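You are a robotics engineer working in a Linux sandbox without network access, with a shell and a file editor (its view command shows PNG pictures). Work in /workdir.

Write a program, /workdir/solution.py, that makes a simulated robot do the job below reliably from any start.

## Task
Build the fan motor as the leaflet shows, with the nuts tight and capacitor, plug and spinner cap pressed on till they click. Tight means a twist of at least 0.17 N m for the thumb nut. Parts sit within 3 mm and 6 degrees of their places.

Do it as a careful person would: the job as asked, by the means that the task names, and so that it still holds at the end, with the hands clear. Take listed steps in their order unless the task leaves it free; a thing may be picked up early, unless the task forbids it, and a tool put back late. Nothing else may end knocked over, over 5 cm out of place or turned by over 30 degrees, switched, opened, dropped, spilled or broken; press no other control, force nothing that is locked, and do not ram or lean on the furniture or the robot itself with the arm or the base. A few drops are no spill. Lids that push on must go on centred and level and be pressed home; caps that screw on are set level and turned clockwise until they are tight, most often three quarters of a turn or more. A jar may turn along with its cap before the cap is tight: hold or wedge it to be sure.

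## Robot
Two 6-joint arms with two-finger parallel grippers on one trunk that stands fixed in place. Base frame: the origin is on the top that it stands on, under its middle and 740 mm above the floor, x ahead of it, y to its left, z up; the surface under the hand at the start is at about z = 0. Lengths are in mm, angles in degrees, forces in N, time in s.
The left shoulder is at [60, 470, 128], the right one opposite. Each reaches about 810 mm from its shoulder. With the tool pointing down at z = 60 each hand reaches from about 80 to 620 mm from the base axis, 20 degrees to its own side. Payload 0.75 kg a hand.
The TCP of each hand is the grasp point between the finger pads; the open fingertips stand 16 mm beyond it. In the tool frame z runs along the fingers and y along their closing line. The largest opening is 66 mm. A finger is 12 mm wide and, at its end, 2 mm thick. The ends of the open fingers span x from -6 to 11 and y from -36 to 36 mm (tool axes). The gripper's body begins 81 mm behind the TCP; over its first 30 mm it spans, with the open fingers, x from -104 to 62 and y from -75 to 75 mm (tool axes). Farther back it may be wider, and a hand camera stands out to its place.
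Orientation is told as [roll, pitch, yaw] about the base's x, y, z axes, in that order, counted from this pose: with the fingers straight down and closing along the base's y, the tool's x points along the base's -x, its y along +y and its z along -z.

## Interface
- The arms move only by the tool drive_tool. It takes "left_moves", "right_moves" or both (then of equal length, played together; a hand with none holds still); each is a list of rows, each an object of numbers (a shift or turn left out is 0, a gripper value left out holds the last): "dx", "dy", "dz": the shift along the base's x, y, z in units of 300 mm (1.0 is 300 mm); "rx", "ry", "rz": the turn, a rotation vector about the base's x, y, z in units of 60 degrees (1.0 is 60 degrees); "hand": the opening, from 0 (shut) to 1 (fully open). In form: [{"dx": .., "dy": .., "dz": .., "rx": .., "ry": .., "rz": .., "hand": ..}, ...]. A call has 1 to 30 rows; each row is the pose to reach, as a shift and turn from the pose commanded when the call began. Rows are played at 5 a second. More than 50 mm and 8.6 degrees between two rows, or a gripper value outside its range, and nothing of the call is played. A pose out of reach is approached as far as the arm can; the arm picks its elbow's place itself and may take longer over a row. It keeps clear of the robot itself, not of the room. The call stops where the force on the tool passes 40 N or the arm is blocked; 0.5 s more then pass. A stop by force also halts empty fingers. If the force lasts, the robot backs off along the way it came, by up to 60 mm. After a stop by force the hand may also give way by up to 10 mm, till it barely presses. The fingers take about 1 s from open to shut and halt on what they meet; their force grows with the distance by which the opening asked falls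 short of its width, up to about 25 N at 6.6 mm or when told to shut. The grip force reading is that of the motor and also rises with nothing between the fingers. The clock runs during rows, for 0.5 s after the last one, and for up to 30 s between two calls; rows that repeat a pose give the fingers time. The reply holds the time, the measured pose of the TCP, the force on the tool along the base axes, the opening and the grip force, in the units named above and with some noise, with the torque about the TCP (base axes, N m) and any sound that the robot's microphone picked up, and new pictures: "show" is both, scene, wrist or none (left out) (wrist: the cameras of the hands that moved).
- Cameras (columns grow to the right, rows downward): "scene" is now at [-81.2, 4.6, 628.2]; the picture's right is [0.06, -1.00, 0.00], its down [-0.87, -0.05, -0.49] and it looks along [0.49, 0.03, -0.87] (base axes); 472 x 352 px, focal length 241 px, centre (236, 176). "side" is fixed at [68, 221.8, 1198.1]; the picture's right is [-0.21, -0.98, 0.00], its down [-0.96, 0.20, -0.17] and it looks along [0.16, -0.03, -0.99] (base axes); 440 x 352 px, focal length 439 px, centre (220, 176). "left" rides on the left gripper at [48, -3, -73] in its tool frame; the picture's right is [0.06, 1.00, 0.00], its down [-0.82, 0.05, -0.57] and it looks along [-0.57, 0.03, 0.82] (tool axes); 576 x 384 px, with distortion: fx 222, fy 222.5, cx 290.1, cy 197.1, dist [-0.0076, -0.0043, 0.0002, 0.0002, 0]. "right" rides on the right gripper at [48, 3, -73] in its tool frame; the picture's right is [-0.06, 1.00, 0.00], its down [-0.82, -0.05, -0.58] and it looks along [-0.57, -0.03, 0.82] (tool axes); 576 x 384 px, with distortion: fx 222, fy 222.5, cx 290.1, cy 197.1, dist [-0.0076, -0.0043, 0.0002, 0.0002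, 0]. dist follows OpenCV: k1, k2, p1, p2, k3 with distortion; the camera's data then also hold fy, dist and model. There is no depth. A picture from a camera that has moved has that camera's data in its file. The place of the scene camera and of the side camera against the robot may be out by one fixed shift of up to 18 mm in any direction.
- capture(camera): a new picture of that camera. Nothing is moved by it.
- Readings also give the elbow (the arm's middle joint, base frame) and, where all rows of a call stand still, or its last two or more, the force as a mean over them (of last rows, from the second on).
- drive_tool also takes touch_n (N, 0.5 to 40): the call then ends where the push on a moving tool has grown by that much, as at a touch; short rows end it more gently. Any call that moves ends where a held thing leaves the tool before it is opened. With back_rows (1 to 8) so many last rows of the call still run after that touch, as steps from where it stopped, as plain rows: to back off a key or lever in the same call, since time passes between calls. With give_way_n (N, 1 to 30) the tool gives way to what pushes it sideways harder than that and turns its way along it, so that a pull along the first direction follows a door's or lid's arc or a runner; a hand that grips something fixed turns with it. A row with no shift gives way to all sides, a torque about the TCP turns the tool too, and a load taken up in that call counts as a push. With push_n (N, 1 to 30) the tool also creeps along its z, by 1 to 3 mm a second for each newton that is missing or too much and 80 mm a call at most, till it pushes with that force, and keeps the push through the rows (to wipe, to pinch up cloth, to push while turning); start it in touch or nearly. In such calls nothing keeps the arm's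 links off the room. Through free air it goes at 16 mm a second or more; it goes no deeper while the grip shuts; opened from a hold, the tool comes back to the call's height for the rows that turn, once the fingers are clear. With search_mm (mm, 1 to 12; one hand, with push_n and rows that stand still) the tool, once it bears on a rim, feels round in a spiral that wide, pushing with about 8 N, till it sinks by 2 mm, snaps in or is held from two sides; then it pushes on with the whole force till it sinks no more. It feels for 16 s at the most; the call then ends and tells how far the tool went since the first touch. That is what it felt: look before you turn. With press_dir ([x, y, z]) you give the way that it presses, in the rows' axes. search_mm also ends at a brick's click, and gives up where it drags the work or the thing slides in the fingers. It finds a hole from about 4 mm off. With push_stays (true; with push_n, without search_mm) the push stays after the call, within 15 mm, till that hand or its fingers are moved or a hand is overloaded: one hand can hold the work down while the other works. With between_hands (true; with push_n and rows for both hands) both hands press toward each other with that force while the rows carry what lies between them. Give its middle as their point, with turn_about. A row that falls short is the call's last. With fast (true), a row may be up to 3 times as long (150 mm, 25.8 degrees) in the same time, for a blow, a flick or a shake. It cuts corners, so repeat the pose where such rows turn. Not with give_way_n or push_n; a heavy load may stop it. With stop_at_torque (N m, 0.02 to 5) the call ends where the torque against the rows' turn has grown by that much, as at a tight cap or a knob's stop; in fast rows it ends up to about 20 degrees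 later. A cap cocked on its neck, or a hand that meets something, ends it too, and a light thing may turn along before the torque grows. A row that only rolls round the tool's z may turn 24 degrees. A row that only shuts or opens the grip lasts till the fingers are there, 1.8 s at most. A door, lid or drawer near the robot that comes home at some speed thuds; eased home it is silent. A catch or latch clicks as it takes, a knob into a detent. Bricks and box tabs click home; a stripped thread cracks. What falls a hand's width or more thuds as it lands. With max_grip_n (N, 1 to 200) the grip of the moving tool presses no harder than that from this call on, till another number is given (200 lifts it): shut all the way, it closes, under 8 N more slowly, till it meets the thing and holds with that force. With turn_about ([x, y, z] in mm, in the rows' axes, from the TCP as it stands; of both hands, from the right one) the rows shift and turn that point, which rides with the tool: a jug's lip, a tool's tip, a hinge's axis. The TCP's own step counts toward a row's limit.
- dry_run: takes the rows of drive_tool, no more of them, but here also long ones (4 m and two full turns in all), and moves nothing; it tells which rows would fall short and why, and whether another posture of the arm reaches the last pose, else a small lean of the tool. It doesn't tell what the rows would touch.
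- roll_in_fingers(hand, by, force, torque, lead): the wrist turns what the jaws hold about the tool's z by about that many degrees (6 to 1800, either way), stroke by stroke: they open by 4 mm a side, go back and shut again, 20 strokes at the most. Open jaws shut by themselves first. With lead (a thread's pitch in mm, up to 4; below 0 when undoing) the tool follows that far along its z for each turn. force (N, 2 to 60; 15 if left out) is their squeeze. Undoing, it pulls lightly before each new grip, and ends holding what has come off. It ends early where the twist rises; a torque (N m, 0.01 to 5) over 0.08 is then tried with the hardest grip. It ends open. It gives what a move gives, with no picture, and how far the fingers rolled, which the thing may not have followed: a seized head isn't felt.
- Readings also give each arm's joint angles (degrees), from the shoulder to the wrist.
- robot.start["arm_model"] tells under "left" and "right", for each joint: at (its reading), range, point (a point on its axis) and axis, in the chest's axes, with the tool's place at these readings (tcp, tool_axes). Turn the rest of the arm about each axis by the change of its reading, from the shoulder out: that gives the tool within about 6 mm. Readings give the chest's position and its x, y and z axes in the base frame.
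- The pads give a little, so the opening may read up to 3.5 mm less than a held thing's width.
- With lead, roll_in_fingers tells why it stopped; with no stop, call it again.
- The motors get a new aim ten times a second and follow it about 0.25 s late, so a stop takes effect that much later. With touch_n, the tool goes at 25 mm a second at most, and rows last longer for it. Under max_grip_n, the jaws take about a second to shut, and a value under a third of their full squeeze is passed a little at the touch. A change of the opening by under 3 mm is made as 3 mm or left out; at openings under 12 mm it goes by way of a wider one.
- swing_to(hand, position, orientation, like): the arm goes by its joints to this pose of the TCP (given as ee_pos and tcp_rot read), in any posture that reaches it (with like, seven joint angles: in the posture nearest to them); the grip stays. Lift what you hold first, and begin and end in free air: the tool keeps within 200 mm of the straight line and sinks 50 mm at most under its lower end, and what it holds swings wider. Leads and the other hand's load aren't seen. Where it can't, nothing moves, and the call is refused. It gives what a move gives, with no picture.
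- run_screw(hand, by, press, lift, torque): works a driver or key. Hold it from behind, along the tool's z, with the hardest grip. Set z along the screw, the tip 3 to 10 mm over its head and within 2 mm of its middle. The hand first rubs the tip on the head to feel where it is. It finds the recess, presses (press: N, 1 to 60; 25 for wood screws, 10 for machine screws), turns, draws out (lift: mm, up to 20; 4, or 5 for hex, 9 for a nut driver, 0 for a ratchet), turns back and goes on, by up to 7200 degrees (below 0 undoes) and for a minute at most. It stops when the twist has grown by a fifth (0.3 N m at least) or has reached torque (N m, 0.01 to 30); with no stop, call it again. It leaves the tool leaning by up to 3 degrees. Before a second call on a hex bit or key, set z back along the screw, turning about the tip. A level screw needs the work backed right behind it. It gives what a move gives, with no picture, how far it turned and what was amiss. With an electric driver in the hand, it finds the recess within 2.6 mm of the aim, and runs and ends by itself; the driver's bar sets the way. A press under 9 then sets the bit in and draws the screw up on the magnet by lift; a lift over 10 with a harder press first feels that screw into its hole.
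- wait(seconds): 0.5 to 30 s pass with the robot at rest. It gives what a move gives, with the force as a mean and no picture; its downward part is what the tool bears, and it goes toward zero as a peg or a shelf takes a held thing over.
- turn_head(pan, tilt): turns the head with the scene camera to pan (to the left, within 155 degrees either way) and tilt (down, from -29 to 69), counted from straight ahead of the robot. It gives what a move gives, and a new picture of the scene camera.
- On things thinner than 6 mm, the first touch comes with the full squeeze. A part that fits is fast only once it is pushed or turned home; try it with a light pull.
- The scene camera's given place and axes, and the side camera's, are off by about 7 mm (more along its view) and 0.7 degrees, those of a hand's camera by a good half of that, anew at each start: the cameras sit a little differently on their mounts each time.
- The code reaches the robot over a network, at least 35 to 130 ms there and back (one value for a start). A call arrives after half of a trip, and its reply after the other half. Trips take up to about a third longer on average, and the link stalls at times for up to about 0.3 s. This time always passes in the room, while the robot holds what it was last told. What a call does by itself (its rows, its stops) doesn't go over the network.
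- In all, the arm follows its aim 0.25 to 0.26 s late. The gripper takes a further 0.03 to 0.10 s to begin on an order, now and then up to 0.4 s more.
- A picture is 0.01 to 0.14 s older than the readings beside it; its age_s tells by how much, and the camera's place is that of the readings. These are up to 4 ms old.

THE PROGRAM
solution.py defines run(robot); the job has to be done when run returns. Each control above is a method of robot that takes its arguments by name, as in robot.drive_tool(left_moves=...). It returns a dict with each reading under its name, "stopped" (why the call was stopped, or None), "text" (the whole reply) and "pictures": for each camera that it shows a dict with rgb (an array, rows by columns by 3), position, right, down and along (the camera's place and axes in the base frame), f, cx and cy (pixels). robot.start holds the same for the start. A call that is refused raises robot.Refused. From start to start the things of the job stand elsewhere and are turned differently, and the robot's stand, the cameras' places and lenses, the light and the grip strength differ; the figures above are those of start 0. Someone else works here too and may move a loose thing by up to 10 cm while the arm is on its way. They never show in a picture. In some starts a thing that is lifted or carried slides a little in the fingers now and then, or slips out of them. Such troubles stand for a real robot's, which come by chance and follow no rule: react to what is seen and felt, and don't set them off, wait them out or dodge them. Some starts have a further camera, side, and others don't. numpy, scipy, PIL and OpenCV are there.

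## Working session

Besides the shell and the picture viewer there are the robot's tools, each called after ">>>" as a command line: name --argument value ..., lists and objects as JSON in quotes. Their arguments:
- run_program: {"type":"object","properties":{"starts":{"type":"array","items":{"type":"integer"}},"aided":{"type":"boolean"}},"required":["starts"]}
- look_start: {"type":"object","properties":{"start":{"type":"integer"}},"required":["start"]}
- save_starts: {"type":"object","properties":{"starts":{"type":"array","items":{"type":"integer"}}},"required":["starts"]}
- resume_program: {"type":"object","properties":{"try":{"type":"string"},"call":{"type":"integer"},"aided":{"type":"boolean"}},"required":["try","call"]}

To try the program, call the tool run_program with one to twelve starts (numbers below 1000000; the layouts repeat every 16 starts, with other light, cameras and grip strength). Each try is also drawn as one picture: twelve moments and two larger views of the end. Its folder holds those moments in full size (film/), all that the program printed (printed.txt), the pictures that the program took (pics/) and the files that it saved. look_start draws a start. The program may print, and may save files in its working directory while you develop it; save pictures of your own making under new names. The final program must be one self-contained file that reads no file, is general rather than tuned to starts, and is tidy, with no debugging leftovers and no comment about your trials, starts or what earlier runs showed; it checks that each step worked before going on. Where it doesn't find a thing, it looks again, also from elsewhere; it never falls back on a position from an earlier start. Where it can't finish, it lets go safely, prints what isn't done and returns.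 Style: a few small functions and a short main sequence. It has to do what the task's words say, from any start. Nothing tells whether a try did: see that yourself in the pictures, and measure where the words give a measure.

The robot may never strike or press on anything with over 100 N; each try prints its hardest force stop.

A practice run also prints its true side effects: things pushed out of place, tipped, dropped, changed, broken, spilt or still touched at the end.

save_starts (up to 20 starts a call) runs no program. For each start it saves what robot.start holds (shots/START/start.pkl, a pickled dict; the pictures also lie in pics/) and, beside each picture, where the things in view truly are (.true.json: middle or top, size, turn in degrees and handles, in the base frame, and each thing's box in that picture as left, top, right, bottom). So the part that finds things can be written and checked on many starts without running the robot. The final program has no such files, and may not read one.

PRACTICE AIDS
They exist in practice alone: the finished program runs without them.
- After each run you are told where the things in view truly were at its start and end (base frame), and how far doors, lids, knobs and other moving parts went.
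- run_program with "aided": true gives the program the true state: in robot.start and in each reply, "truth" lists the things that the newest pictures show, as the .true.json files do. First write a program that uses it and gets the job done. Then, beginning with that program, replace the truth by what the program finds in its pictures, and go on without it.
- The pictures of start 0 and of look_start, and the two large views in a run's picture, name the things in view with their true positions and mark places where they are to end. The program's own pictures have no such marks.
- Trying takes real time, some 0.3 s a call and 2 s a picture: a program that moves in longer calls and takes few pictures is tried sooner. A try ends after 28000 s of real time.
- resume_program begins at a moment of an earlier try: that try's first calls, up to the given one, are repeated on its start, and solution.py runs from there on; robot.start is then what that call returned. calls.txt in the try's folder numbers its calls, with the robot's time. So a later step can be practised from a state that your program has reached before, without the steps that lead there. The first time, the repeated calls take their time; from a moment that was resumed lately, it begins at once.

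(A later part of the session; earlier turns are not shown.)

```bash
cd /workdir; cat src/j_handle.py src/k_build.py
```

```text
# ---------------------------------------------------------------- picking up and putting down

SPARE_OPENINGS = np.array([SPARE_OPENING, 15, 22])


def swung(degrees, slide=0):
    """In the tool's axes, a turn about the line between the finger pads, and a slide along the fingers."""
    return shift(*PADS + slide * Z) @ turn(Y, degrees) @ shift(*-PADS)


def pick_costs(arm, kind, at, relief):
    """What it costs to take a part with each of its grips, and the pose, among those that look alike, to take it at."""
    grips = GRIPS[kind]
    table = costs(arm, (at @ kind.alike)[:, None] @ grips.holds, grips.widths + SPARE_OPENING, relief)
    strain = kind.mass * (max(np.linalg.norm((apply(at, kind.middle) - arm.shoulder)[:2]) - 560, 0) / 22) ** 2
    return table.min(axis=0) + grips.costs + strain, at @ kind.alike[table.argmin(axis=0)]


def best_put(bench, arm, kind, holds, widths, extras, relief, near):
    """The best way to set a part down for the left hand from one of these holds, each with its extra cost: the
    whole cost, the hold's number and the part's pose. If it is laid on its side, standing it up is part of the cost."""
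    def best(places, onward):
        table = costs(arm, places[:, None] @ holds, widths + SPARE_OPENING, relief) + onward[:, None] + extras
        place, hold = np.unravel_index(table.argmin(), table.shape)
        return table.min(), hold, places[place]

    rests, upright = resting(kind)
    spots, onward = free_spots({arm, bench.left}, relief, np.linalg.norm(apply(rests[0], kind.hull)[:, :2], axis=1).max(), near)
    places, onward = (spots[:, None] @ YAWS).reshape(-1, 1, 4, 4) @ rests, onward.repeat(len(YAWS))[:, None]
    stood = best(places[:, upright].reshape(-1, 4, 4), onward.repeat(upright.sum()))
    grips = Grips(*(column[GRIPS[kind].halfway] for column in GRIPS[kind]))
    if stood[0] < extras.min() + 5.5 or not len(grips.holds):
        return stood
    tables = np.array([costs(other, places[:, :, None] @ grips.holds, grips.widths + SPARE_OPENING, relief) for other in bench.arms])
    standing = (tables + onward[..., None])[:, :, upright].min(axis=(1, 2), keepdims=True) + grips.costs
    onward = onward + 4 + (tables + standing).min(axis=(0, 3))
    kept = np.isfinite(onward) & ~upright & (relief.settle(kind, places)[..., 2, 3] < places[..., 2, 3] + 0.5)
    return min(stood, best(places[kept], onward[kept]), key=lambda put: put[0]) if kept.any() else stood


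def refit(bench, part, view):
    """Updates a loose part from a close view; a part that doesn't show there is lost."""
    def tracked(at):
        rested = ground.settle(part.kind, at, 2 * part.leans)
        prior = stiffness((3, 3, mm), (degrees, degrees, 6), lever=at[:3, :3] @ part.kind.middle)
        return track(part.kind, view, rested if abs((rested - at)[2, 3]) < 3.5 else at, prior, bench.near(part.middle, but=[part]))

    ground, (mm, degrees) = bench.ground(), (1, 3) if part.leans else (0.5, 0.5)
    seen, *twins = [tracked(part.at @ twin) for twin in [np.eye(4), *part.kind.twins]]
    log('   refit', part.kind.name, 'q %.2f' % seen.quality, np.array([twin.quality for twin in twins]), difference(seen.at, part.at) * DEG)
    dump(view, [(part.kind, seen.at)], 'refit')
    twin = max(twins, key=lambda twin: twin.quality, default=seen)
    if twin.quality > max(seen.quality + 0.12, SURE):
        part.at = twin.at
        raise Mishap(f'the {part.kind.name} lies the other way round')
    if seen.quality < max(twin.quality - 0.12, 0.2 if np.linalg.norm(seen.middle - part.middle) < 4 else 0.42):
        bench.loose.remove(part)
        raise Mishap(f'the {part.kind.name} is no longer where it was', part)
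    part.at = seen.at


def check_hold(bench, arm, view):
    """Measures how the part lies in the fingers, where it may have swung or slid: a little or, failing that, far.
    The rotor, when it is seen along its shaft, shows too little of its depth and must be tried at many angles."""
    load, endwise = arm.load, arm.load.kind is ROTOR and arm.gap < 15
    expected, slides = view.tool @ load.at, (0, -3.5, 3.5, -7, 7)
    prior = stiffness((1.5, 0.4, 0.1 if endwise else 1), (3, 5, 1.5), view.tool, apply(view.tool, PADS) - expected[:3, 3])
    foot = apply(expected, load.kind.hull)[:, 2].min()
    others = view.hand[:2] + [(kind, at) for kind, at in bench.near(expected[:3, 3]) if apply(at, kind.hull)[:, 2].max() > foot]
    stages = (((np.arange(-12, 13, 1.5), (0,)), ((0, -6, 6), (6, -6, -12, -20))) if endwise else
              (((0, -10, 10), slides), ((-22, 22, -36, 36), slides)))
    fits = []
    for odds, stage in zip((1, 0.85), stages):
        for degrees, slide in itertools.product(*stage):
            fitted = fit(load.kind, [view], view.tool @ swung(degrees, slide) @ load.at, prior, others, masked=False)
            fits.append((odds * fitted.share * np.sqrt(fitted.length) * (1 - min(0.2, degrees ** 2 / 700 + abs(slide) / 20)), fitted))
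        best = max(fits, key=lambda pair: pair[0])[1]
        if best.share > (0.22 if load.kind is CAPACITOR else 0.3):
            break
    log('   hold', load.kind.name, 'gap %.1f len %.0f' % (arm.gap, best.length), np.array([best.share]), difference(inverse(view.tool) @ best.at, load.at) * DEG, off_truth(apply(best.at, load.kind.middle)))
    dump(view, [(load.kind, best.at)], 'hold', others)
    if best.share > 0.2:
        load.at = inverse(view.tool) @ best.at


def pick(bench, arm, part, hold, width):
    """Takes a loose part, with the tool at a pose given in the part's axes, and lifts it."""
    opening = roomy(arm, part.at @ hold, width + SPARE_OPENINGS, bench.relief(but=[part]))
    for _ in range(3):
        before = part.middle
        refit(bench, part, bench.look(arm, part.at @ hold @ shift(z=-APPROACH), opening=opening))
        if np.linalg.norm(part.middle - before) < 4:
            break
    goal = part.at @ hold
    if not arm.feel(goal):
        arm.trim(goal, PADS, 0.9)
    log('   at grip', difference(inverse(goal) @ arm.tool, np.eye(4)) * DEG, 'push', arm.push)
    if np.linalg.norm((arm.tool - goal)[:3, 3]) < 4:
        arm.grip(0)
    log('   gripped gap %.1f (width %.1f) force %.1f' % (arm.gap, width, arm.reply[arm.side + '_finger_force']))
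    if not 0.82 * width - 4 < arm.gap < width + 2:
        arm.shunned.append(goal)
        let_go(arm, opening)
        bench.loose.remove(part)
        raise Mishap(f'the fingers missed the {part.kind.name}', part)
    bench.loose.remove(part)
    at = inverse(arm.tool) @ part.at
    arm.load, arm.held_gap, arm.fetched_from = Part(part.kind, shift(y=-apply(at @ hold, PADS)[1]) @ at), arm.gap, part.at
    arm.move(shift(z=35) @ arm.tool, speed=60, show='wrist')
    check_hold(bench, arm, seen_by(arm))


def let_go(arm, opening):
    """Opens the hand and draws it back; gives the view from there."""
    arm.load = None
    arm.grip(max(opening, arm.gap))
    arm.move(arm.tool @ shift(z=-APPROACH), speed=70, show='wrist')
    return seen_by(arm)


def put_down(bench, arm, far_from=()):
    """Sets the part in a hand down on a free spot that the left hand reaches, far from some other parts, or else
    where it came from. It may come down a little askew, and right itself."""
    load, width, askew = arm.load, arm.gap + 2, np.array([0, -3, 3, -6, 6])
    relief = Relief([(MAST, shift(*part.middle)) for part in far_from], bench.relief().heights)
    holds = np.array([inverse(load.at) @ swung(degrees) for degrees in askew])
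    cost, best, place = best_put(bench, arm, load.kind, holds, width, np.abs(askew) * (0.3 + load.kind.mass), relief, arm.tool[:3, 3] * [1, 1, 0])
    place = place if np.isfinite(cost) else arm.fetched_from
    log('  put', load.kind.name, 'cost', cost, 'at', place[:3, 3], 'axis', place[:3, 2])
    set_down(bench, arm, place, swung(askew[best]), roomy(arm, place @ holds[best], width + SPARE_OPENINGS, relief))


def set_down(bench, arm, place, swing, opening):
    load = arm.load
    check_hold(bench, arm, bench.look(arm, shift(z=18) @ place @ inverse(load.at) @ swing))
    goal = place @ inverse(load.at) @ swing
    arm.move(shift(z=5) @ goal, speed=50)
    for _ in range(2):
        arm.touch(shift(z=-8) @ goal, 6, 12)
        if (arm.tool - goal)[2, 3] < 3:
            break
    log('   down', difference(arm.tool @ load.at, place) * DEG, 'push', arm.push)
    part = Part(load.kind, shift(*(apply(arm.tool, load.middle) - apply(place, load.kind.middle))[:2]) @ place)
    bench.loose.append(part)
    refit(bench, part, let_go(arm, opening))


# A plan gives its cost, the arm, the part, the pose to take it at, the grip, and whether it can then go straight in.
Plan = collections.namedtuple('Plan', 'cost arm part at grip direct')


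def moving_plans(bench, part, relief):
    """For each arm, the best way to take a part and set it down elsewhere."""
    grips = GRIPS[part.kind]
    for arm in bench.arms:
        picking, poses = pick_costs(arm, part.kind, part.at, relief)
        some = np.union1d(np.argsort(picking)[:40], np.flatnonzero(grips.halfway | (grips.leans > 125)))
        some = some[np.isfinite(picking[some])]
        if len(some):
            cost, best, _ = best_put(bench, arm, part.kind, grips.holds[some], grips.widths[some], picking[some], relief, part.middle * [1, 1, 0])
            yield Plan(3 + cost, arm, part, poses[some[best]], some[best], False)


def best_plan(bench, parts, fitting):
    """The best way to get one of these parts nearer its place, given what it costs to fit it with each grip."""
    plans, reliefs = [], [bench.relief(but=[part]) for part in parts]
    for part, relief in zip(parts, reliefs):
        picking, poses = pick_costs(bench.left, part.kind, part.at, relief)
        best = np.argmin(picking + fitting)
        plans.append(Plan(picking[best] + fitting[best], bench.left, part, poses[best], best, True))
    for part, relief in zip(parts, reliefs):
        if min(plan.cost for plan in plans) > 4 + 2 * (len(plans) > len(parts)):
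            plans += moving_plans(bench, part, relief)
    log(' plans', np.array([plan.cost for plan in plans]))
    return min(plans, key=lambda plan: plan.cost)


def carry_out(bench, plan, far_from=()):
    grips, plan.part.at = GRIPS[plan.part.kind], plan.at
    log(' plan', plan.part.kind.name, plan.part.middle, 'direct' if plan.direct else 'move', plan.arm.side, 'cost %.1f lean %.0f width %.0f tool tilt %.0f' % (plan.cost, grips.leans[plan.grip], grips.widths[plan.grip], angle_between((plan.at @ grips.holds[plan.grip])[:3, 2], -Z)))
    pick(bench, plan.arm, plan.part, grips.holds[plan.grip], grips.widths[plan.grip])
    if not plan.direct:
        put_down(bench, plan.arm, far_from)


def awkwardness(bench, part, relief):
    """The least that it costs either hand to take a part."""
    return min(30, *[pick_costs(arm, part.kind, part.at, relief)[0].min() for arm in bench.arms])


def move_away(bench, part, far_from=()):
    """Sets a part down elsewhere, if that can be done; tells whether it could."""
    plans = [plan for plan in moving_plans(bench, part, bench.relief(but=[part])) if plan.cost < 25]
    if plans:
        carry_out(bench, min(plans, key=lambda plan: plan.cost), far_from)
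    return bool(plans)


def make_room(bench, part):
    """Moves away a neighbour that is in the hands' way to a part; tells whether there was one."""
    def without(*others):
        return awkwardness(bench, part, bench.relief(but=[part, *others]))

    gaps = {other: np.linalg.norm((other.middle - part.middle)[:2]) - other.kind.radius for other in bench.loose}
    neighbours = sorted((other for other in gaps if other is not part and gaps[other] < 120), key=gaps.get)
    if without(*neighbours) > without() - 6:
        return False
    return any(move_away(bench, other, [part]) for other in sorted(neighbours, key=without)[:2])


def fetch(bench, kind, place, lean):
    """Gets a part into the left hand, held so that it can go to its place with the hand leaning no more than so
    many degrees. A part that is out of reach or lies on its side is first set down nearer or upright."""
    grips = GRIPS[kind]
    fitting = costs(bench.left, (place @ kind.alike)[:, None] @ grips.holds, grips.widths + 7, bench.relief()).min(axis=0)
    fitting = np.where(grips.leans <= lean, fitting + grips.leans / 12, np.inf)
    log(' fitting', fitting.min(), grips.leans[fitting.argmin()], grips.widths[fitting.argmin()], grips.costs[fitting.argmin()])
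    if not np.isfinite(fitting.min()):
        raise Unfinished(f'the hand has no room to fit the {kind.name}')
    for _ in range(5):
        if not any(part.kind is kind for part in bench.loose):
            bench.take_inventory()
        parts = [part for part in bench.loose if part.kind is kind]
        if not parts:
            raise Unfinished(f'no {kind.name} was found')
        parts = [part for part in parts if part.overlaps(Part(kind, place))] or parts
        plan = best_plan(bench, parts, fitting - fitting.min())
        if plan.cost > 12 and make_room(bench, plan.part):
            continue
        if not np.isfinite(plan.cost):
            bench.loose.remove(plan.part)
            raise Mishap(f'the hand has no room to take the {kind.name}', plan.part)
        carry_out(bench, plan)
        if plan.direct:
            return
    raise Mishap(f'the {kind.name} could not be brought within reach')


# ---------------------------------------------------------------- bringing a part to its place

# A step gives the part, its place on the base, the built-in part that guides it, how far above its place it meets
# rims, below what height it counts as in, and how far the hand may lean.
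Step = collections.namedtuple('Step', 'kind place guide rims slack lean', defaults=(3, 15))
STEPS = [
    Step(BEARING, shift(z=24.1), None, [4], 5.5, 0),
    Step(YOKE, shift(z=40.1), None, [67.9]),
    *[Step(kind, turn(Z, angle) @ shift(32.6, 0, 28.6), YOKE, [37.5, 26.1], lean=8)
      for kind, angle in ((RED_POLE, 90), (RED_POLE, 270), (YELLOW_POLE, 0), (YELLOW_POLE, 180))],
    Step(ROTOR, shift(z=24.1), BEARING, [42, 28.8, 9], 4.5),
    Step(SPACER, shift(z=70.1), ROTOR, [96, 46.6]),
    Step(BEARING, shift(z=84.1), ROTOR, [82, 32.6]),
    Step(SHIELD, shift(z=66.1), None, [41.9], 2),
    *[Step(NUT, quarter @ shift(STUD, STUD, 97.2), None, [10.8], 7.5, 8) for quarter in QUARTERS],
    Step(PLUG, shift(0, 85, 24.1), None, [9], 3.5, 8),
    Step(CAPACITOR, shift(0, -85, 24.1), None, [8.5], 3.5, 8),
    Step(COLLAR, shift(z=116.7), None, [49.4]),
    Step(IMPELLER, shift(z=126.7), None, [39.4]),
    Step(CAP, shift(z=154.2), None, [11.9], 7, 8),
]
CLICKING = PLUG, CAPACITOR, CAP
# Where to try a part, along the tool's x and y from where its place is seen. The camera is least sure along x.
PECKS = ((0, 0), (-1.1, 0), (1.1, 0), (-0.5, 0.8), (-0.5, -0.8), (-2, 0), (0, 0), (2, 0), (0.5, 1.2), (0.5, -1.2))


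def drift(bench, view):
    """The small move that takes the motor from where it is kept to where this view shows it."""
    base = bench.fixed[BASE]
    others = [(kind, at) for kind, at in view.hand + bench.near(base[:3, 3]) if kind is not BASE]
    fitted = fit(BASE, [view], base, stiffness(0.7, 0.18, lever=view.at[:3, 3] - base[:3, 3]), others)
    log('   base share %.2f len %.0f' % (fitted.share, fitted.length), difference(fitted.at, base) * DEG)
    dump(view, [(BASE, fitted.at)], 'base', others)
    return fitted.at @ inverse(base)


def beside(bench, part, view, moved):
    """What may hide a built-in part in a view that shows the motor moved by so much."""
    return view.hand + [(kind, moved @ at) for kind, at in bench.near(part.middle, but=[part])]


def place_of(bench, step):
    """Where a step's part belongs, going by how its guide sits."""
    guide = next((part for part in bench.built if part.kind is step.guide), None)
    if not guide:
        return bench.fixed[BASE] @ step.place
    nominal = bench.fixed[BASE] @ next(other.place for other in STEPS if other.kind is step.guide)
    leaning = onto(Z, guide.at[:3, 2]) if step.guide is ROTOR else np.eye(4)
    foot = np.r_[guide.at[:2, 3], nominal[2, 3]]
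    return shift(*foot) @ leaning @ shift(*-nominal[:3, 3]) @ bench.fixed[BASE] @ step.place


def over(arm, place, height):
    """The tool's pose that has the part in the hand so far above a place."""
    return place @ shift(z=height) @ inverse(arm.load.at)


def height_over(arm, place):
    return (inverse(place) @ arm.tool @ arm.load.at)[2, 3]


def sight(bench, step, view):
    """Measures the hold, the motor and the guide in one view, and gives the step's place as that view has it."""
    check_hold(bench, bench.left, view)
    moved = drift(bench, view)
    for guide in [part for part in bench.built if part.kind is step.guide is not BEARING]:
        seen = fit(guide.kind, [view], moved @ guide.at, stiffness(0.3, 0.4), beside(bench, guide, view, moved))
        log('   guide', guide.kind.name, 'share %.2f len %.0f' % (seen.share, seen.length), difference(seen.at, moved @ guide.at) * DEG, 'lean %.1f' % angle_between(seen.at[:3, 2], moved[:3, 2]), off_truth(apply(seen.at, guide.kind.middle)))
        dump(view, [(guide.kind, seen.at)], 'guide', beside(bench, guide, view, moved))
        guide.at = inverse(moved) @ seen.at
    return moved @ place_of(bench, step)


def aim(bench, step):
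    """Brings the part in the left hand over its place, turned as suits the arm best, and gives that place."""
    arm, place, height = bench.left, place_of(bench, step), max(step.rims[0], 78 * (step.kind is SHIELD)) + 12
    tools = place @ step.kind.alike @ inverse(arm.load.at)
    spare = arm.solve(shift(z=height + 3) @ tools)[1]
    awkward = costs(arm, tools, arm.gap + 8, bench.relief()).clip(0, 50) + (10 - spare).clip(0) / 5 + 20 * tools[:, 2, 2]
    arm.load.at = arm.load.at @ inverse(step.kind.alike[awkward.argmin()])
    for _ in range(3):
        goal = over(arm, place, height)
        place = sight(bench, step, bench.look(arm, goal))
        if np.linalg.norm((over(arm, place, height) - goal)[:3, 3]) < 2:
            break
    return place


def dip(arm, place, rim):
    """Lowers the part in the hand a little past a rim by the shoulder alone, whose moves scatter least and press
    lightly. Tells whether the part got past."""
    ready = arm.chain(arm.dipped(arm.solve(over(arm, place, rim))[0], -3))[0]
    if not arm.feel(ready):
        arm.trim(ready, arm.load.at[:3, 3], 0.45)
        log('  over rim', rim, off_place(arm, place))
        arm.drive([arm.dipped(arm.joints, height_over(arm, place) - rim + 7)], 10, True)
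    log('  dipped', rim, off_place(arm, place))
    return height_over(arm, place) < rim - 2


def wedge(arm, place, rim, relief):
    """Gets a box past the rim of a socket that is barely wider. Tilted, it dips in with one corner and slides into
    the socket's corner, where it stays while it comes upright. Tells whether that corner stopped it."""
    def tilted(ways, aside, height, rise=2.6):
        corner, (x, y) = shift(*half * ways), rise * ways / (2 * half)
        return over(arm, place @ shift(*aside * ways, height) @ nudged(corner, [0, 0, 0, -y, x, 0]) @ inverse(corner), 0)

    half, corners = arm.load.kind.corners[:, :2].max(axis=0), rectangle(-1, 1, -1, 1)
    ways = corners[costs(arm, np.array([tilted(ways, 0, rim) for ways in corners]), arm.gap, relief).argmin()]
    ready = arm.chain(arm.dipped(arm.solve(tilted(ways, -2, rim))[0], -3))[0]
    if arm.feel(ready):
        return False
    arm.trim(ready, arm.load.at[:3, 3], 0.7)
    log('  over rim', ways, (inverse(place)[:3, :3] @ (apply(arm.tool, arm.load.at[:3, 3]) - apply(ready, arm.load.at[:3, 3]))))
    slid = np.array([tilted(ways, 3.4, rim - 5.5, rise) for rise in np.linspace(2.6, 0, 6)])
    arm.drive([arm.dipped(arm.joints, 8), *arm.solve(slid)[0]], 10, True)
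    log('  wedged', rim, off_place(arm, place))
    return np.max((inverse(place) @ arm.tool @ arm.load.at)[:2, 3] * ways) < 2.3


def press(arm, goal, forces):
    """Pushes toward a tool pose, harder each time, till something clicks."""
    for force in forces:
        if not arm.clicked:
            arm.touch(goal, force, 8)
            log('  pressed', force, 'short by %.1f' % (arm.tool - goal)[2, 3], 'push', arm.push, arm.reply.get('heard'))


def sink(arm, place, slack):
    """Lowers the part in the hand along its guide, till it is in or stops twice in one place."""
    last = np.inf
    while slack < height_over(arm, place) < last - 1.5:
        aside, last = (inverse(place) @ arm.tool @ arm.load.at)[:2, 3], height_over(arm, place)
        arm.touch(over(arm, place @ shift(*aside * 0.6), -6), 8, 15)
        log('  sunk', off_place(arm, place))


def lower(bench, step):
    """Lowers the part in the left hand to its place, as far as it goes once it is past the rims. Where it bears on
    a rim, it is lifted and tried again a little aside."""
    arm, place, rims, boxy = bench.left, aim(bench, step), step.rims, step.kind in (PLUG, CAPACITOR)
    for peck in PECKS:
        aside = shift(*arm.tool[:2, :2] @ peck) @ place
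        if all(wedge(arm, aside, rim, bench.relief()) if boxy else dip(arm, aside, rim) for rim in rims):
            sink(arm, aside, step.slack)
            press(arm, over(arm, aside, -12), (14, 19) * (step.kind in CLICKING))
        height = height_over(arm, place)
        rims = [rim for rim in step.rims if rim < height + 5]
        log(' PECK', step.kind.name, peck, 'height %.1f' % height, 'IN' if height < step.slack or not rims or (boxy and arm.clicked) else 'blocked %.1f' % (height - rims[0]))
        if height < step.slack or not rims or (boxy and arm.clicked):
            return
        arm.move(shift(z=max(rims[0] - height, 0) + 7) @ arm.tool, speed=30, show='wrist')
        place = sight(bench, step, seen_by(arm))
    arm.move(shift(z=step.rims[0] + 15 - height_over(arm, place)) @ arm.tool, speed=40)
    raise Mishap(f'the {step.kind.name} would not go in')
```

```bash
cd /workdir; cat src/l_finish.py src/g_calibrate.py
```

```text
# ---------------------------------------------------------------- making a part sit

def fingertips_at(tool, spot, middle=PADS[0]):
    """A tool pose, shifted so that its fingertips come to a spot."""
    return shift(*spot - apply(tool, np.array([middle, 0, TIP]))) @ tool


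def tamp(arm, part, place, hold, width):
    """Pushes a part down with the fingertips, above where they held it. Gives its height over its place as felt."""
    top = np.r_[apply(hold, PADS)[:2], part.kind.corners[:, 2].max()]
    above = fingertips_at(arm.tool, apply(part.at, top + 5 * Z))
    home = shift(z=apply(place, top)[2] - apply(part.at, top + 5 * Z)[2]) @ above
    arm.grip(2 if part.kind in (ROTOR, CAP) else max(width - 7, 12.5 * (part.kind is SPACER)))
    if not arm.feel(above):
        arm.trim(above, PADS, 0.6)
    press(arm, shift(z=-10) @ home, (22, 30) if part.kind in CLICKING else (6, 6))
    log('  TAMPED %.1f' % (arm.tool - home)[2, 3])
    return (arm.tool - home)[2, 3]


def square_up(bench, place):
    """Closes the fingers on a bearing that lies on the rim of its seat, across their last grip, to centre it."""
    arm = bench.left
    tools = np.array([fingertips_at(place @ quarter @ FINGERS_DOWN, apply(place, 6 * Z)) for quarter in QUARTERS])
    goal = tools[np.argmin(costs(arm, tools, 40, bench.relief()).clip(0, 50) + 60 * np.abs(tools[:, :, 1] @ arm.tool[:, 1]).round())]
    goal = drift(bench, bench.look(arm, goal @ shift(z=-APPROACH), opening=40)) @ goal
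    if not arm.feel(goal):
        arm.trim(goal, PADS, 0.35)
        arm.grip(27)
    log('  SQUARED', difference(inverse(goal) @ arm.tool, np.eye(4)) * DEG, 'gap %.1f' % arm.gap)


def round_nut(arm, place, height):
    """The tool's pose, turned as it is, with the fingertips beside a nut and so far above its foot."""
    return fingertips_at(onto(arm.tool[:3, 2], -place[:3, 2]) @ arm.tool, apply(place, height * Z), 0.5)


def take_nut(arm, place, angle, height, opening):
    """Takes a new hold on a nut, with the wrist at an angle. The hand rolls high, where it clears the rotor's shaft."""
    arm.grip(33)
    arm.trim(round_nut(arm, place, 10), PADS, 2.5)
    arm.roll(angle)
    arm.trim(round_nut(arm, place, height), PADS, 0.8)
    arm.grip(opening)
    log('   gripped', (arm.tool - round_nut(arm, place, height))[:3, 3], 'gap %.1f force %.1f' % (arm.gap, arm.reply['left_finger_force']), arm.reply['left_wrist_torque'], arm.reply['left_ft_force'])


def tighten(arm, place):
    """Twists a nut with a deep, hard grip across the way to the shaft; tells whether it came tight."""
    x, y = (inverse(place) @ arm.tool)[:2, 0]
    take_nut(arm, place, (arm.joints[5] - np.degrees(np.arctan2(y, x)) + 160) % 180 - 90, 6, 0)
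    tight = arm.roll(arm.joints[5] - 45, 10, stop_at_torque=0.19) and 'torque' in arm.reply['stopped']
    log('  ROLLED slow', apply(inverse(place) @ arm.tool, [0.5, 0, TIP]), 'roll %.1f gap %.1f' % (arm.joints[5], arm.gap), arm.reply['left_wrist_torque'], arm.reply['left_ft_force'], arm.reply.get('heard'), off_truth(apply(place, NUT.middle)))
    if tight:
        arm.roll(arm.joints[5] - 16, 10, stop_at_torque=0.27)
        log('  ROLLED more', apply(inverse(place) @ arm.tool, [0.5, 0, TIP]), 'roll %.1f gap %.1f' % (arm.joints[5], arm.gap), arm.reply['left_wrist_torque'], arm.reply['left_ft_force'], arm.reply.get('heard'), off_truth(apply(place, NUT.middle)))
    return tight


def screw_on(arm, place):
    """Runs a nut down its stud in long strokes of the wrist with a light grip; tells whether it came tight."""
    arm.grip(33)
    arm.roll(160)
    if arm.feel(round_nut(arm, place, 10)):
        return False
    for _ in range(10):
        take_nut(arm, place, 160, 10, 18.7)
        if arm.gap < 19.6:
            break
        down = arm.roll(-160, stop_at_torque=0.08)
        log('  ROLLED fast', apply(inverse(place) @ arm.tool, [0.5, 0, TIP]), 'roll %.1f gap %.1f' % (arm.joints[5], arm.gap), arm.reply['left_wrist_torque'], arm.reply['left_ft_force'], arm.reply.get('heard'), off_truth(apply(place, NUT.middle)))
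        if down and (tighten(arm, place) or tighten(arm, place)):
            return True
    return False


def misfit(part, place):
    """How far a part is from its place: mm to the side, mm in height, and degrees of tilt. It can hardly be too low."""
    x, y, z = (inverse(place) @ part.at)[:3, 3]
    return np.array([np.hypot(x, y), max(z, -z / 2), angle_between(part.at[:3, 2], place[:3, 2])])


def sits(part, place):
    return part.quality > 0.4 and all(misfit(part, place) < (2, 2.5, 4.5))


def inspect(bench, step, view, height):
    """A step's part as a view shows it, at its place or hung up above it, and how that view has the motor moved.
    A part that is threaded on the shaft or a stud can only be off in height."""
    moved, place, threaded = drift(bench, view), place_of(bench, step), step.place[2, 3] > 70
    others, place = beside(bench, Part(step.kind, place), view, moved), moved @ place
    seated = stiffness((0.4, 0.4, 3), (0.7, 0.7, 5)) if threaded or step.kind is ROTOR else stiffness((2, 2, 0.3), 4)
    parts = [track(step.kind, view, place, seated, others, 1.5, 4)]
    if not sits(parts[0], place) or height > 3:
        for z in (height, *step.rims):
            parts.append(track(step.kind, view, place @ shift(z=z), seated if threaded else stiffness((2, 2, 1.5), 5), others))
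    part = max(parts, key=lambda part: part.quality + 0.05 * (part is parts[0]))
    log(' SEEN', step.kind.name, 'released at %.1f' % height, np.array([p.quality for p in parts]), difference(inverse(place) @ part.at, np.eye(4)) * DEG, 'sits' if sits(part, place) else 'OFF', off_truth(part.middle))
    dump(view, [(step.kind, part.at)], 'built', others)
    return part, moved


def finish(bench, step, hold, width):
    """Lets go of a part that is at its place, and works on it till it is seen to sit there and is fast if it has
    to be, or is heard or felt to, where that is surer. A part that won't is left as a loose one."""
    arm, kind, place = bench.left, step.kind, place_of(bench, step)
    opening = roomy(arm, place @ hold, width + np.array([5, 9, 14]), bench.relief())
    height = (inverse(place) @ arm.tool @ inverse(hold))[2, 3]
    felt, fast = False, kind not in (NUT, *CLICKING)
    for tries in range(4, -1, -1):
        part, moved = inspect(bench, step, let_go(arm, opening), height)
        kept = Part(kind, inverse(moved) @ part.at, part.quality)
        if felt or (arm.clicked and kind in CLICKING) or (fast and sits(kept, place)):
            bench.built.append(kept if sits(kept, place) else Part(kind, place))
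            return
        if not tries or part.quality < 0.4 or (height < -5 and kind is not ROTOR) or any(misfit(kept, place) > (5, 100, 14)):
            break
        with contextlib.suppress(Mishap):
            if kind is NUT:
                fast, height = screw_on(arm, moved @ place), 0
            elif step is STEPS[0]:
                square_up(bench, place)
            else:
                height = tamp(arm, part, moved @ place, hold, width)
                felt, fast = kind is ROTOR and abs(height) < 3, kind not in CLICKING or (height < 2 and tries < 3)
    if kept.quality > LIKELY:
        bench.loose.append(kept)
    raise Mishap(f'the {kind.name} does not sit fast in its place', None if kept in bench.loose else Part(kind, place))


def resume(bench, step, part):
    """Goes on with a part that is found at its place already, with the fingers round it as if they had put it there."""
    arm, grips, place = bench.left, GRIPS[step.kind], place_of(bench, step)
    holds = step.kind.alike[:, None] @ grips.holds
    table = costs(arm, place @ holds, grips.widths + 7, bench.relief(but=[part])) + np.where(grips.leans <= step.lean, grips.leans, 99)
    best = np.unravel_index(table.argmin(), table.shape)
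    goal = shift(*part.at[:3, 3] - place[:3, 3]) @ place @ holds[best]
    bench.go(arm, goal @ shift(z=-APPROACH), opening=grips.widths[best[1]] + 7)
    arm.feel(goal)
    bench.loose.remove(part)
    finish(bench, step, holds[best], grips.widths[best[1]])


def build(bench, step):
    arm, place = bench.left, place_of(bench, step)
    arm.clicked = False
    for part in bench.loose:
        part.at = max(part.at @ part.kind.alike, key=lambda at: at[2, 2].round())
        if part.kind is step.kind and all(misfit(part, place) < (2, step.slack, 4.5)):
            return resume(bench, step, part)
    fetch(bench, step.kind, place, step.lean)
    part, width, arm.clicked = arm.load, arm.gap + 2, False
    try:
        lower(bench, step)
    except Mishap as mishap:
        log('  mishap', mishap)
        if arm.load or not mishap.lost.overlaps(Part(part.kind, place)):
            raise
    finish(bench, step, inverse(part.at), width)


# ---------------------------------------------------------------- the job

def prepare(bench, number):
    """Before a step, moves away the parts that the motor would be in the way of by the time they are needed."""
    base = bench.fixed[BASE]
    for part in [part for part in bench.loose if np.linalg.norm((part.middle - base[:3, 3])[:2]) < 170 and part.kind.radius < 40]:
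        needed = max(n for n, step in enumerate(STEPS) if step.kind is part.kind)
        now = bench.relief(but=[part])
        later = Relief([(step.kind, base @ step.place) for step in STEPS[number:needed]], now.heights)
        if awkwardness(bench, part, later) > awkwardness(bench, part, now) + 3.5:
            move_away(bench, part)


def empty_hands(bench):
    for arm in bench.arms:
        if arm.load:
            put_down(bench, arm)


def persist(bench, job, *arguments, tries=9):
    """Does a job. After a mishap it empties the hands, looks for what went missing and begins again."""
    mishap = None
    for _ in range(tries):
        try:
            if mishap and mishap.lost:
                bench.search(mishap.lost)
            empty_hands(bench)
            return job(bench, *arguments)
        except Mishap as latest:
            log('MISHAP', latest, latest.lost and latest.lost.middle)
            mishap = latest
    raise Unfinished(str(mishap))


def clear_away(bench):
    bench.go(bench.working, PARKED[bench.working.side])


def assemble(bench):
    persist(bench, Bench.take_inventory)
    for number, step in enumerate(STEPS):
        log('STEP', number, step.kind.name, 'cpu %.0f' % _time.process_time(), checkpoint(bench, f's{number}') or '')
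        if number == 0 or step.kind is IMPELLER:
            with contextlib.suppress(Unfinished):
                persist(bench, prepare, number, tries=3)
        persist(bench, build, step)


def run(robot):
    bench = Bench(robot, [step.kind for step in STEPS])
    try:
        assemble(bench)
        print('The motor is built.')
    except Unfinished as reason:
        print(f'Stopped, as {reason}. Not fitted:', ', '.join(step.kind.name for step in STEPS[len(bench.built):]))
    with contextlib.suppress(Unfinished):
        persist(bench, clear_away)


# ---------------------------------------------------------------- calibration

class Calibration:
    """Finds the base and the board, and with them the offsets of the arms' joints and their cameras' true mounts."""
    PRIOR = np.r_[np.tile(np.r_[np.radians([1, 0.7, 0.7, 2, 2, 2]), 3, 3, 3, np.radians([0.3] * 3)], 2), 50, 50, 1, 50, 50, 1]

    def __init__(self, arms, views):
        self.arms, self.mounts = arms, [arm.mount for arm in arms]
        self.values, self.first, self.places, self.sightings = np.zeros(30), {}, {}, []
        own = [view for view in views if view.arm is arms[0]]
        spots = itertools.islice(Hints(own, [], (100, -50), (480, 420), 6).spots(('plate', 'grey'), 0, 85), 4)
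        self.settle(BASE, find_fixed(BASE, own, [shift(*spot) @ QUARTERS for spot in spots], 35, 45), views)
        spots = itertools.islice(Hints(views, list(self.places.items()), (100, -400), (480, 420), 6).spots(('wood',), 0, 135), 3)
        beside = self.places[BASE] @ shift(y=-2 * BOARD.corners[:, 1].max())
        self.settle(BOARD, find_fixed(BOARD, views, [[beside]] + [shift(*spot) @ QUARTERS for spot in spots], 60, 30), views)

    def settle(self, kind, at, views):
        self.first[kind] = self.places[kind] = at
        for arm in self.arms:
            self.sight(kind, [view for view in views if view.arm is arm])
        for view in views:
            view.place()

    def sight(self, kind, views):
        """Fits a fixed thing in each view that shows enough of it, the best view first."""
        def shown(view):
            return view.shows(apply(self.places[kind], kind.points)).mean()
        count = 0
        for view in sorted(views, key=lambda view: -shown(view) / np.linalg.norm((view.at - self.places[kind])[:3, 3])):
            view.place()
            at = self.places[kind]
            if shown(view) < 0.4:
                continue
            if count < 2:
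                fitted = find_in(view, kind, np.array([shift(x, y) @ at for x in range(-30, 31, 6) for y in range(-30, 31, 6)]))
            else:
                fitted = fit(kind, [view], at, stiffness(10, 3), spreads=WIDE)
            if fitted.share > 0.3:
                count += 1
                self.add(view, kind, fitted)

    def add(self, view, kind, fitted):
        far = max(np.linalg.norm((view.at - fitted.at)[:3, 3]) / 300, 1) ** 2
        spread = np.linalg.inv(fitted.information + stiffness(50, 20)) + np.linalg.inv(stiffness(0.4 * far, 0.15 * far))
        self.sightings.append((view.arm, view.read, kind, inverse(view.at) @ fitted.at, np.linalg.inv(spread)))
        for tolerance in (300, 20):
            self.adjust(tolerance)

    def adjust(self, tolerance):
        """One step toward the values that explain all sightings; those off by more than the tolerance count less."""
        matrix, vector = np.diag(self.PRIOR ** -2), -self.values / self.PRIOR ** 2
        for arm, read, kind, seen, weight in self.sightings:
            tool, points, axes = arm.chain(read + arm.offsets)
            camera, own, thing = tool @ arm.mount, 12 * self.arms.index(arm), 24 + 3 * (kind is BOARD)
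            off, at, slopes = difference(self.places[kind], camera @ seen), (camera @ seen)[:3, 3], np.zeros((6, 30))
            slopes[:, own:own + 6], slopes[:3, own + 6:own + 9] = twist(points, axes, at), tool[:3, :3]
            slopes[:, own + 9:own + 12] = twist(camera[:3, 3], tool[:3, :3].T, at)
            slopes[[0, 1, 5], range(thing, thing + 3)] = -1
            weighted = slopes.T @ weight / (1 + off @ weight @ off / tolerance)
            matrix, vector = matrix + weighted @ slopes, vector + weighted @ off
        self.values += np.linalg.solve(matrix, vector)
        for arm, mount, values in zip(self.arms, self.mounts, self.values[:24].reshape(2, 12)):
            arm.offsets, arm.mount = np.degrees(values[:6]), nudged(mount, values[6:])
            arm.note(arm.reply)
        for (kind, first), (x, y, yaw) in zip(self.first.items(), self.values[24:].reshape(2, 3)):
            self.places[kind] = nudged(first, np.array([x, y, 0, 0, 0, yaw]))
```

```bash
cd /workdir; cat src/e_view.py
```

```text
# ---------------------------------------------------------------- pictures

PAINT_MEANS, PAINT_SPREADS = np.split(np.array(list(COLOURS.values()), np.float32), 2, axis=1)
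TO_COLOUR = np.array([[1 / 3, -0.56, 0.83], [1 / 3, -0.27, -1.39], [1 / 3, 0.83, 0.56]], np.float32)


def likeness(colours, paints):
    """From 0 to 1, how well colours agree with paints."""
    off = (colours - PAINT_MEANS[paints]) / PAINT_SPREADS[paints]
    return (1 + np.einsum('...i,...i', off, off) / 9) ** -4


def paint_density(colours):
    """How likely each paint is to show these colours, with the paints along the first axis."""
    paints = np.arange(len(PAINT)).reshape((-1,) + (1,) * (colours.ndim - 1))
    return likeness(colours, paints) / PAINT_SPREADS.prod(axis=1)[paints]


def lens(focal, x, y, fy=None):
    return np.array([(focal, 0, x), (0, fy or focal, y), (0, 0, 1.0)])


class View:
    """A hand camera's picture, with the camera's pose and the part of the picture that the hand leaves free."""

    def __init__(self, arm, picture):
        self.arm, self.read, self.gap = arm, arm.joints - arm.offsets, arm.gap
        self.lens = lens(picture['f'], picture['cx'], picture['cy'], picture.get('fy'))
        rgb = np.ascontiguousarray(picture['rgb'])
        self.image = cv2.GaussianBlur(cv2.undistort(rgb, self.lens, np.float64(picture.get('dist', [0] * 5))), (0, 0), 0.5)
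        self.place()
        self.table = self.table_colour(arm.white)

    def place(self):
        self.tool = self.arm.chain(self.read + self.arm.offsets)[0]
        self.at = self.tool @ self.arm.mount
        self.free = np.ones(self.image.shape[:2], np.uint8)
        for finger in finger_corners(self.gap):
            pixels = np.rint(self.project(apply(self.tool, finger))).astype(np.int32)
            cv2.fillConvexPoly(self.free, cv2.convexHull(pixels), 0)
        self.free = cv2.erode(self.free, np.ones((7, 7), np.uint8), borderValue=0)

    @property
    def hand(self):
        """The fingers and what they hold, as pairs of solid and pose."""
        fingers = [(FINGER, self.tool @ np.diag([1, side, 1, 1]) @ shift(y=self.gap / 2)) for side in (1, -1)]
        return fingers + [(self.arm.load.kind, self.tool @ self.arm.load.at)] if self.arm.load else fingers

    def without(self, things):
        """The free part of the picture, less what shows things higher than the board."""
        mask = self.free.copy()
        for solid, at in things:
            triangles = solid.facing(at, self.at[:3, 3])
            triangles = triangles[(triangles[..., 2].max(axis=1) > 12.5) | (solid not in (BASE, BOARD))]
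            for corners in np.rint(self.project(triangles).clip(-3000, 3000)).astype(np.int32):
                cv2.fillConvexPoly(mask, corners, 0)
        return cv2.erode(mask, None)

    def table_colour(self, white):
        """The commonest colour at the table's level is the table's; a hue known before narrows the choice."""
        below = self.at[:3, 3] * [1, 1, 0] + np.mgrid[-200:200:5, -200:200:5, :1].reshape(3, -1).T
        below = below[self.shows(below) & (below[:, 0] > 50) & (below[:, 0] < 500)]
        colours = np.log(self.sample(self.project(np.r_[below, [self.at[:3, 3]]])[None])[0] + np.float32(10)) @ TO_COLOUR
        near = np.abs(colours[:, 1] + 0.375) < 0.275 if white is None else np.linalg.norm(colours[:, 1:] - white[1:], axis=1) < 0.08
        return np.float32(np.median(colours[near] if near.sum() > 50 else colours if white is None else [white], axis=0))

    def colours(self, rgb):
        return np.log(rgb + np.float32(10)) @ TO_COLOUR - self.table

    def mean_colour(self, points):
        return self.colours(self.sample(self.project(points)[None])[0]).mean(axis=0)

    def project(self, points):
        pixels = apply(inverse(self.at), points) @ self.lens.T
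        return pixels[..., :2] / np.maximum(pixels[..., 2:], 1e-3)

    def sample(self, pixels, image=None):
        """The picture, or a map of the same size, at pixels given as rows by columns by 2."""
        pixels = pixels.clip(-9, 9999).astype(np.float32)
        return cv2.remap(self.image if image is None else image, pixels, None, cv2.INTER_LINEAR)

    def shows(self, points):
        return self.sample(self.project(points)[None], self.free)[0] > 0 if len(points) else np.zeros(0, bool)

    def outline(self, solid, at, others=(), masked=True):
        index, paints = solid.outline(at, self.at, others)
        points = apply(at, solid.points[index])
        seen = self.shows(points) if masked else np.all(np.abs(self.project(points) / self.lens[:2, 2] - 1) < 0.93, axis=1)
        return index[seen], paints[seen]

    def contrast(self, solid, at):
        """Above 0 where the picture is lighter at a solid's light paints than at its dark ones."""
        eye = self.at[:3, 3]
        areas = np.sum(solid.areas * unit(apply(inverse(at), eye) - solid.triangles[:, 0]), axis=1).clip(0)
        points, which = solid.scatter(areas / (np.bincount(solid.paints, areas)[solid.paints] + 20), 400)
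        points = apply(at, points)
        seen = self.shows(points) & ~hidden(points, solid.facing(at, eye), self.at)
        expected = PAINT_MEANS[solid.paints[which], 0]
        lightness = self.colours(self.sample(self.project(points)[None])[0])[:, 0]
        return np.sum((expected - np.sum(expected * seen) / max(seen.sum(), 1)) * lightness * seen) / (seen.sum() + 3)

    def lines(self, points, tangents):
        """Where pieces of edge lie in the picture, the direction to their left, and their length."""
        pixels = self.project(points)
        along = self.project(points + tangents) - pixels
        return pixels, unit(along)[:, ::-1] * [1, -1], np.linalg.norm(along, axis=1)

    def match(self, pixels, normals, paints, spread):
        """How far to its left each piece of edge is found in the picture, and from 0 to 1 how surely."""
        taps = np.arange(-np.ceil(2.5 * spread) - 2, np.ceil(2.5 * spread) + 2.1, 0.5, dtype=np.float32)
        across = pixels[:, None] + taps[:, None] * normals[:, None]
        beside = 0.8 * normals[:, None, ::-1] * [1, -1]
        profile = (self.sample(across + beside).astype(np.float32) + self.sample(across - beside)) / 2
        slope = profile[:, 5:-1] - profile[:, 1:-5]
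        slope = np.sqrt(np.einsum('...i,...i', slope, slope) / 12)
        before, here, after = slope[:, :-2], slope[:, 1:-1], slope[:, 2:]
        row, tap = np.nonzero((here > before) & (here >= after))
        before, here, after = before[row, tap], here[row, tap], after[row, tap]
        offset = taps[tap + 4] + 0.25 * (before - after) / (before - 2 * here + after)
        weight = here ** 2 / (here ** 2 + 16) * np.exp(-0.5 * (offset / spread) ** 2)
        for paint, side in ((paints[row, 0], tap + 7), (paints[row, 1], tap + 1)):
            weight *= np.where(paint < 0, 1, 0.4 + 0.6 * np.sqrt(likeness(self.colours(profile[row, side]), paint)))
        best, order = np.zeros((2, len(pixels))), weight.argsort()
        best[:, row[order]] = offset[order], weight[order]
        return best

    def equations(self, solid, at, outline, spread):
        """The normal equations for the step that nudges a solid onto its edges, and the length of edge that was
        found and that was sought."""
        index, paints = outline
        if not len(index):
            return np.zeros((6, 6)), np.zeros(6), np.zeros(2)
        points = apply(at, solid.points[index])
        pixels, normals, length = self.lines(points, solid.tangents[index] @ at[:3, :3].T)
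        offset, weight = self.match(pixels, normals, paints, spread)
        local = apply(inverse(self.at), points)
        pull = normals * self.lens[0, 0] / local[:, 2:]
        pull = np.c_[pull, -np.sum(pull * local[:, :2], axis=1) / local[:, 2]] @ self.at[:3, :3].T
        slopes = np.c_[pull, np.cross(points - at[:3, 3], pull)]
        weighted = slopes.T * weight * length.clip(0, 3) / (3 * spread ** 2)
        return weighted @ slopes, weighted @ offset, np.array([weight @ length, length.sum()])


Fit = collections.namedtuple('Fit', 'at information share length')


def fit(solid, views, expected, prior, others=(), spreads=(2.5, 2, 1.5, 1.2, 1, 0.8, 0.8), start=None, masked=True):
    """Fits a solid to its edges. Gives its pose as the last view has it (the views' places disagree a little),
    what the pictures tell of that, the share of its edges that was found, and their length in pixels."""
    spring = stiffness(0.8, 0.3) * (1 if len(views) > 1 else 1e6)
    at = expected if start is None else start
    own = [at] * len(views)
    for number, spread in enumerate(spreads):
        if number % 4 == 0:
            outlines = [view.outline(solid, place, others, masked) for view, place in zip(views, own)]
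        terms = [view.equations(solid, place, outline, spread) for view, place, outline in zip(views, own, outlines)]
        gives = [np.linalg.inv(matrix + spring) for matrix, _, _ in terms]
        pulls = [vector + matrix @ difference(place, at) for (matrix, vector, _), place in zip(terms, own)]
        information = sum(spring @ give @ matrix for give, (matrix, _, _) in zip(gives, terms))
        pull = sum(spring @ give @ pull for give, pull in zip(gives, pulls)) + prior @ difference(expected, at)
        step = np.linalg.solve(information + prior, pull)
        own = [nudged(at, give @ (pull + spring @ step)) for give, pull in zip(gives, pulls)]
        at = nudged(at, step)
    found, sought = sum(lengths for _, _, lengths in terms)
    return Fit(own[-1], information, found / (sought + 1e-9), sought)


class Patch:
    """A view turned toward a spot and scaled to a thing's radius, as maps of how much each pixel speaks for an edge
    in each of 8 directions and for each paint. Known things in front of the spot leave it blank."""
    SIZE = 100

    def __init__(self, view, spot, radius, known=()):
        camera, size = aimed(view.at[:3, 3], spot), self.SIZE
        distance = np.linalg.norm(spot - camera[:3, 3])
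        self.pixel = (radius + 5) / 34
        own = lens(distance / self.pixel, size / 2 - 0.5, size / 2 - 0.5)
        self.view, self.eye, self.projection = view, camera[:3, 3], own @ inverse(camera)[:3]
        warp = own @ camera[:3, :3].T @ view.at[:3, :3] @ np.linalg.inv(view.lens)
        rgb = cv2.warpPerspective(view.image, lens(2, 0.5, 0.5) @ warp, (2 * size, 2 * size))
        rgb = cv2.resize(np.float32(rgb), (size, size), interpolation=cv2.INTER_AREA)
        behind, covered = self.scenery(camera, own, distance, radius, known)
        self.free = cv2.erode(cv2.warpPerspective(view.free, warp, (size, size)) * ~covered, None, borderValue=0)
        density = paint_density(view.colours(rgb))
        expected = np.take_along_axis(density, behind[None], 0)[0] + 0.15 * density[:2].sum(0) + 0.1 * density.mean(0)
        paints = np.log((density + 2) / (expected + 2)).clip(-2, 2) / 2
        self.maps = np.float32(np.r_[self.edges(rgb, distance / view.lens[0, 0]), paints] * self.free).ravel()

    def scenery(self, camera, own, distance, radius, known):
        """The paint that known things show at each pixel, and where they stand in front of the spot."""
        grid = np.stack([*np.mgrid[0.5:self.SIZE:2, 0.5:self.SIZE:2][::-1], np.ones((self.SIZE // 2,) * 2)], -1)
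        points = apply(camera, grid.reshape(-1, 3) @ np.linalg.inv(own).T * distance)
        fronts = [solid.front(at, self.eye) for solid, at in known]
        triangles = [apply(at, solid.triangles[front]) for (solid, at), front in zip(known, fronts)]
        paints = np.concatenate([solid.paints[front] for (solid, _), front in zip(known, fronts)] + [[0]])
        ratio, which = cast(points, np.concatenate(triangles + [np.zeros((0, 3, 3))]), camera)
        maps = np.where(ratio > 0, paints[which], 0), ratio > distance / (distance - radius)
        return [m.reshape(grid.shape[:2]).repeat(2, 0).repeat(2, 1) for m in maps]

    def edges(self, rgb, source_pixel):
        gx, gy = (cv2.Sobel(rgb, -1, dx, 1 - dx) * max(source_pixel / self.pixel, 1) / 8 for dx in (1, 0))
        xx, xy, yy = (np.einsum('ijk,ijk->ij', a, b) / 3 for a, b in ((gx, gx), (gx, gy), (gy, gy)))
        maps = []
        for angle in np.arange(8) * np.pi / 8:
            c, s = np.float32([np.cos(angle), np.sin(angle)])
            across = (xx * s * s - 2 * xy * c * s + yy * c * c) / (xx + yy + 1e-3)
            maps.append(cv2.GaussianBlur(cv2.dilate(across ** 4 * (xx + yy) / (xx + yy + 30), None), (0, 0), 1) - 0.45)
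        return maps

    def score(self, solid, poses):
        """How much speaks for a solid at each of a stack of poses: by its edges, by its paints; and how much might."""
        toward = np.einsum('nij,ni->nj', poses[:, :3, :3], self.eye - apply(poses, solid.middle))
        directions, which = np.unique((toward @ DIRECTIONS.T).argmax(axis=1), return_inverse=True)
        points, paints, sizes = (np.array(column)[which] for column in zip(*map(solid.sketch, directions)))
        projection = np.float32(self.projection @ poses)
        local = projection[:, None, :, :3] @ np.swapaxes(points, 2, 3)
        spots = local[:, ::2] + projection[:, None, :, 3:]
        spots = spots[:, :, :2] / spots[:, :, 2:]
        along = local[:, 1, :2] - spots[:, 0] * local[:, 1, 2:]
        bins = np.rint(np.arctan2(along[:, 1], along[:, 0]) * (8 / np.pi)).astype(np.int32) % 8
        spots = (spots + 0.5).clip(0, self.SIZE - 1).astype(np.int32)
        cells = spots[:, :, 1] * self.SIZE + spots[:, :, 0]
        sizes = sizes / [self.pixel, 8 * self.pixel ** 2]
        found = self.maps[np.stack([bins, 8 + paints], axis=1) * self.SIZE ** 2 + cells].mean(axis=2) * sizes
        return np.c_[found, np.sum(self.free.ravel()[cells].mean(axis=2) * sizes, axis=1)]


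def climb(solid, patches, poses, rounds, settle=lambda tried: tried):
    """Random search from a stack of poses. Each round keeps so many, tries so many shaken copies of each, and
    shakes by so many mm and degrees. Gives the poses that are left, the best first."""
    def rate(poses):
        return sum(patch.score(solid, poses)[:, :2].sum(axis=1) for patch in patches)
    scores = rate(poses)
    for keep, copies, mm, degrees in rounds:
        kept = poses[np.argsort(-scores)[:keep]]
        steps = RANDOM.normal(size=(len(kept), copies, 6)) * np.r_[np.ones(3) * mm, np.radians(np.ones(3) * degrees)]
        steps[:, 0] = 0
        steps, parents = steps.reshape(-1, 6), kept.repeat(copies, axis=0)
        rotations = Rotation.from_rotvec(steps[:, 3:]).as_matrix() @ parents[:, :3, :3]
        tried = settle(pose(rotations, apply(parents, solid.middle) + steps[:, :3] - rotations @ solid.middle))
        scores = rate(tried).reshape(len(kept), copies)
        poses, scores = tried[np.arange(len(kept)) * copies + scores.argmax(axis=1)], scores.max(axis=1)
    return poses[np.argsort(-scores)]
```

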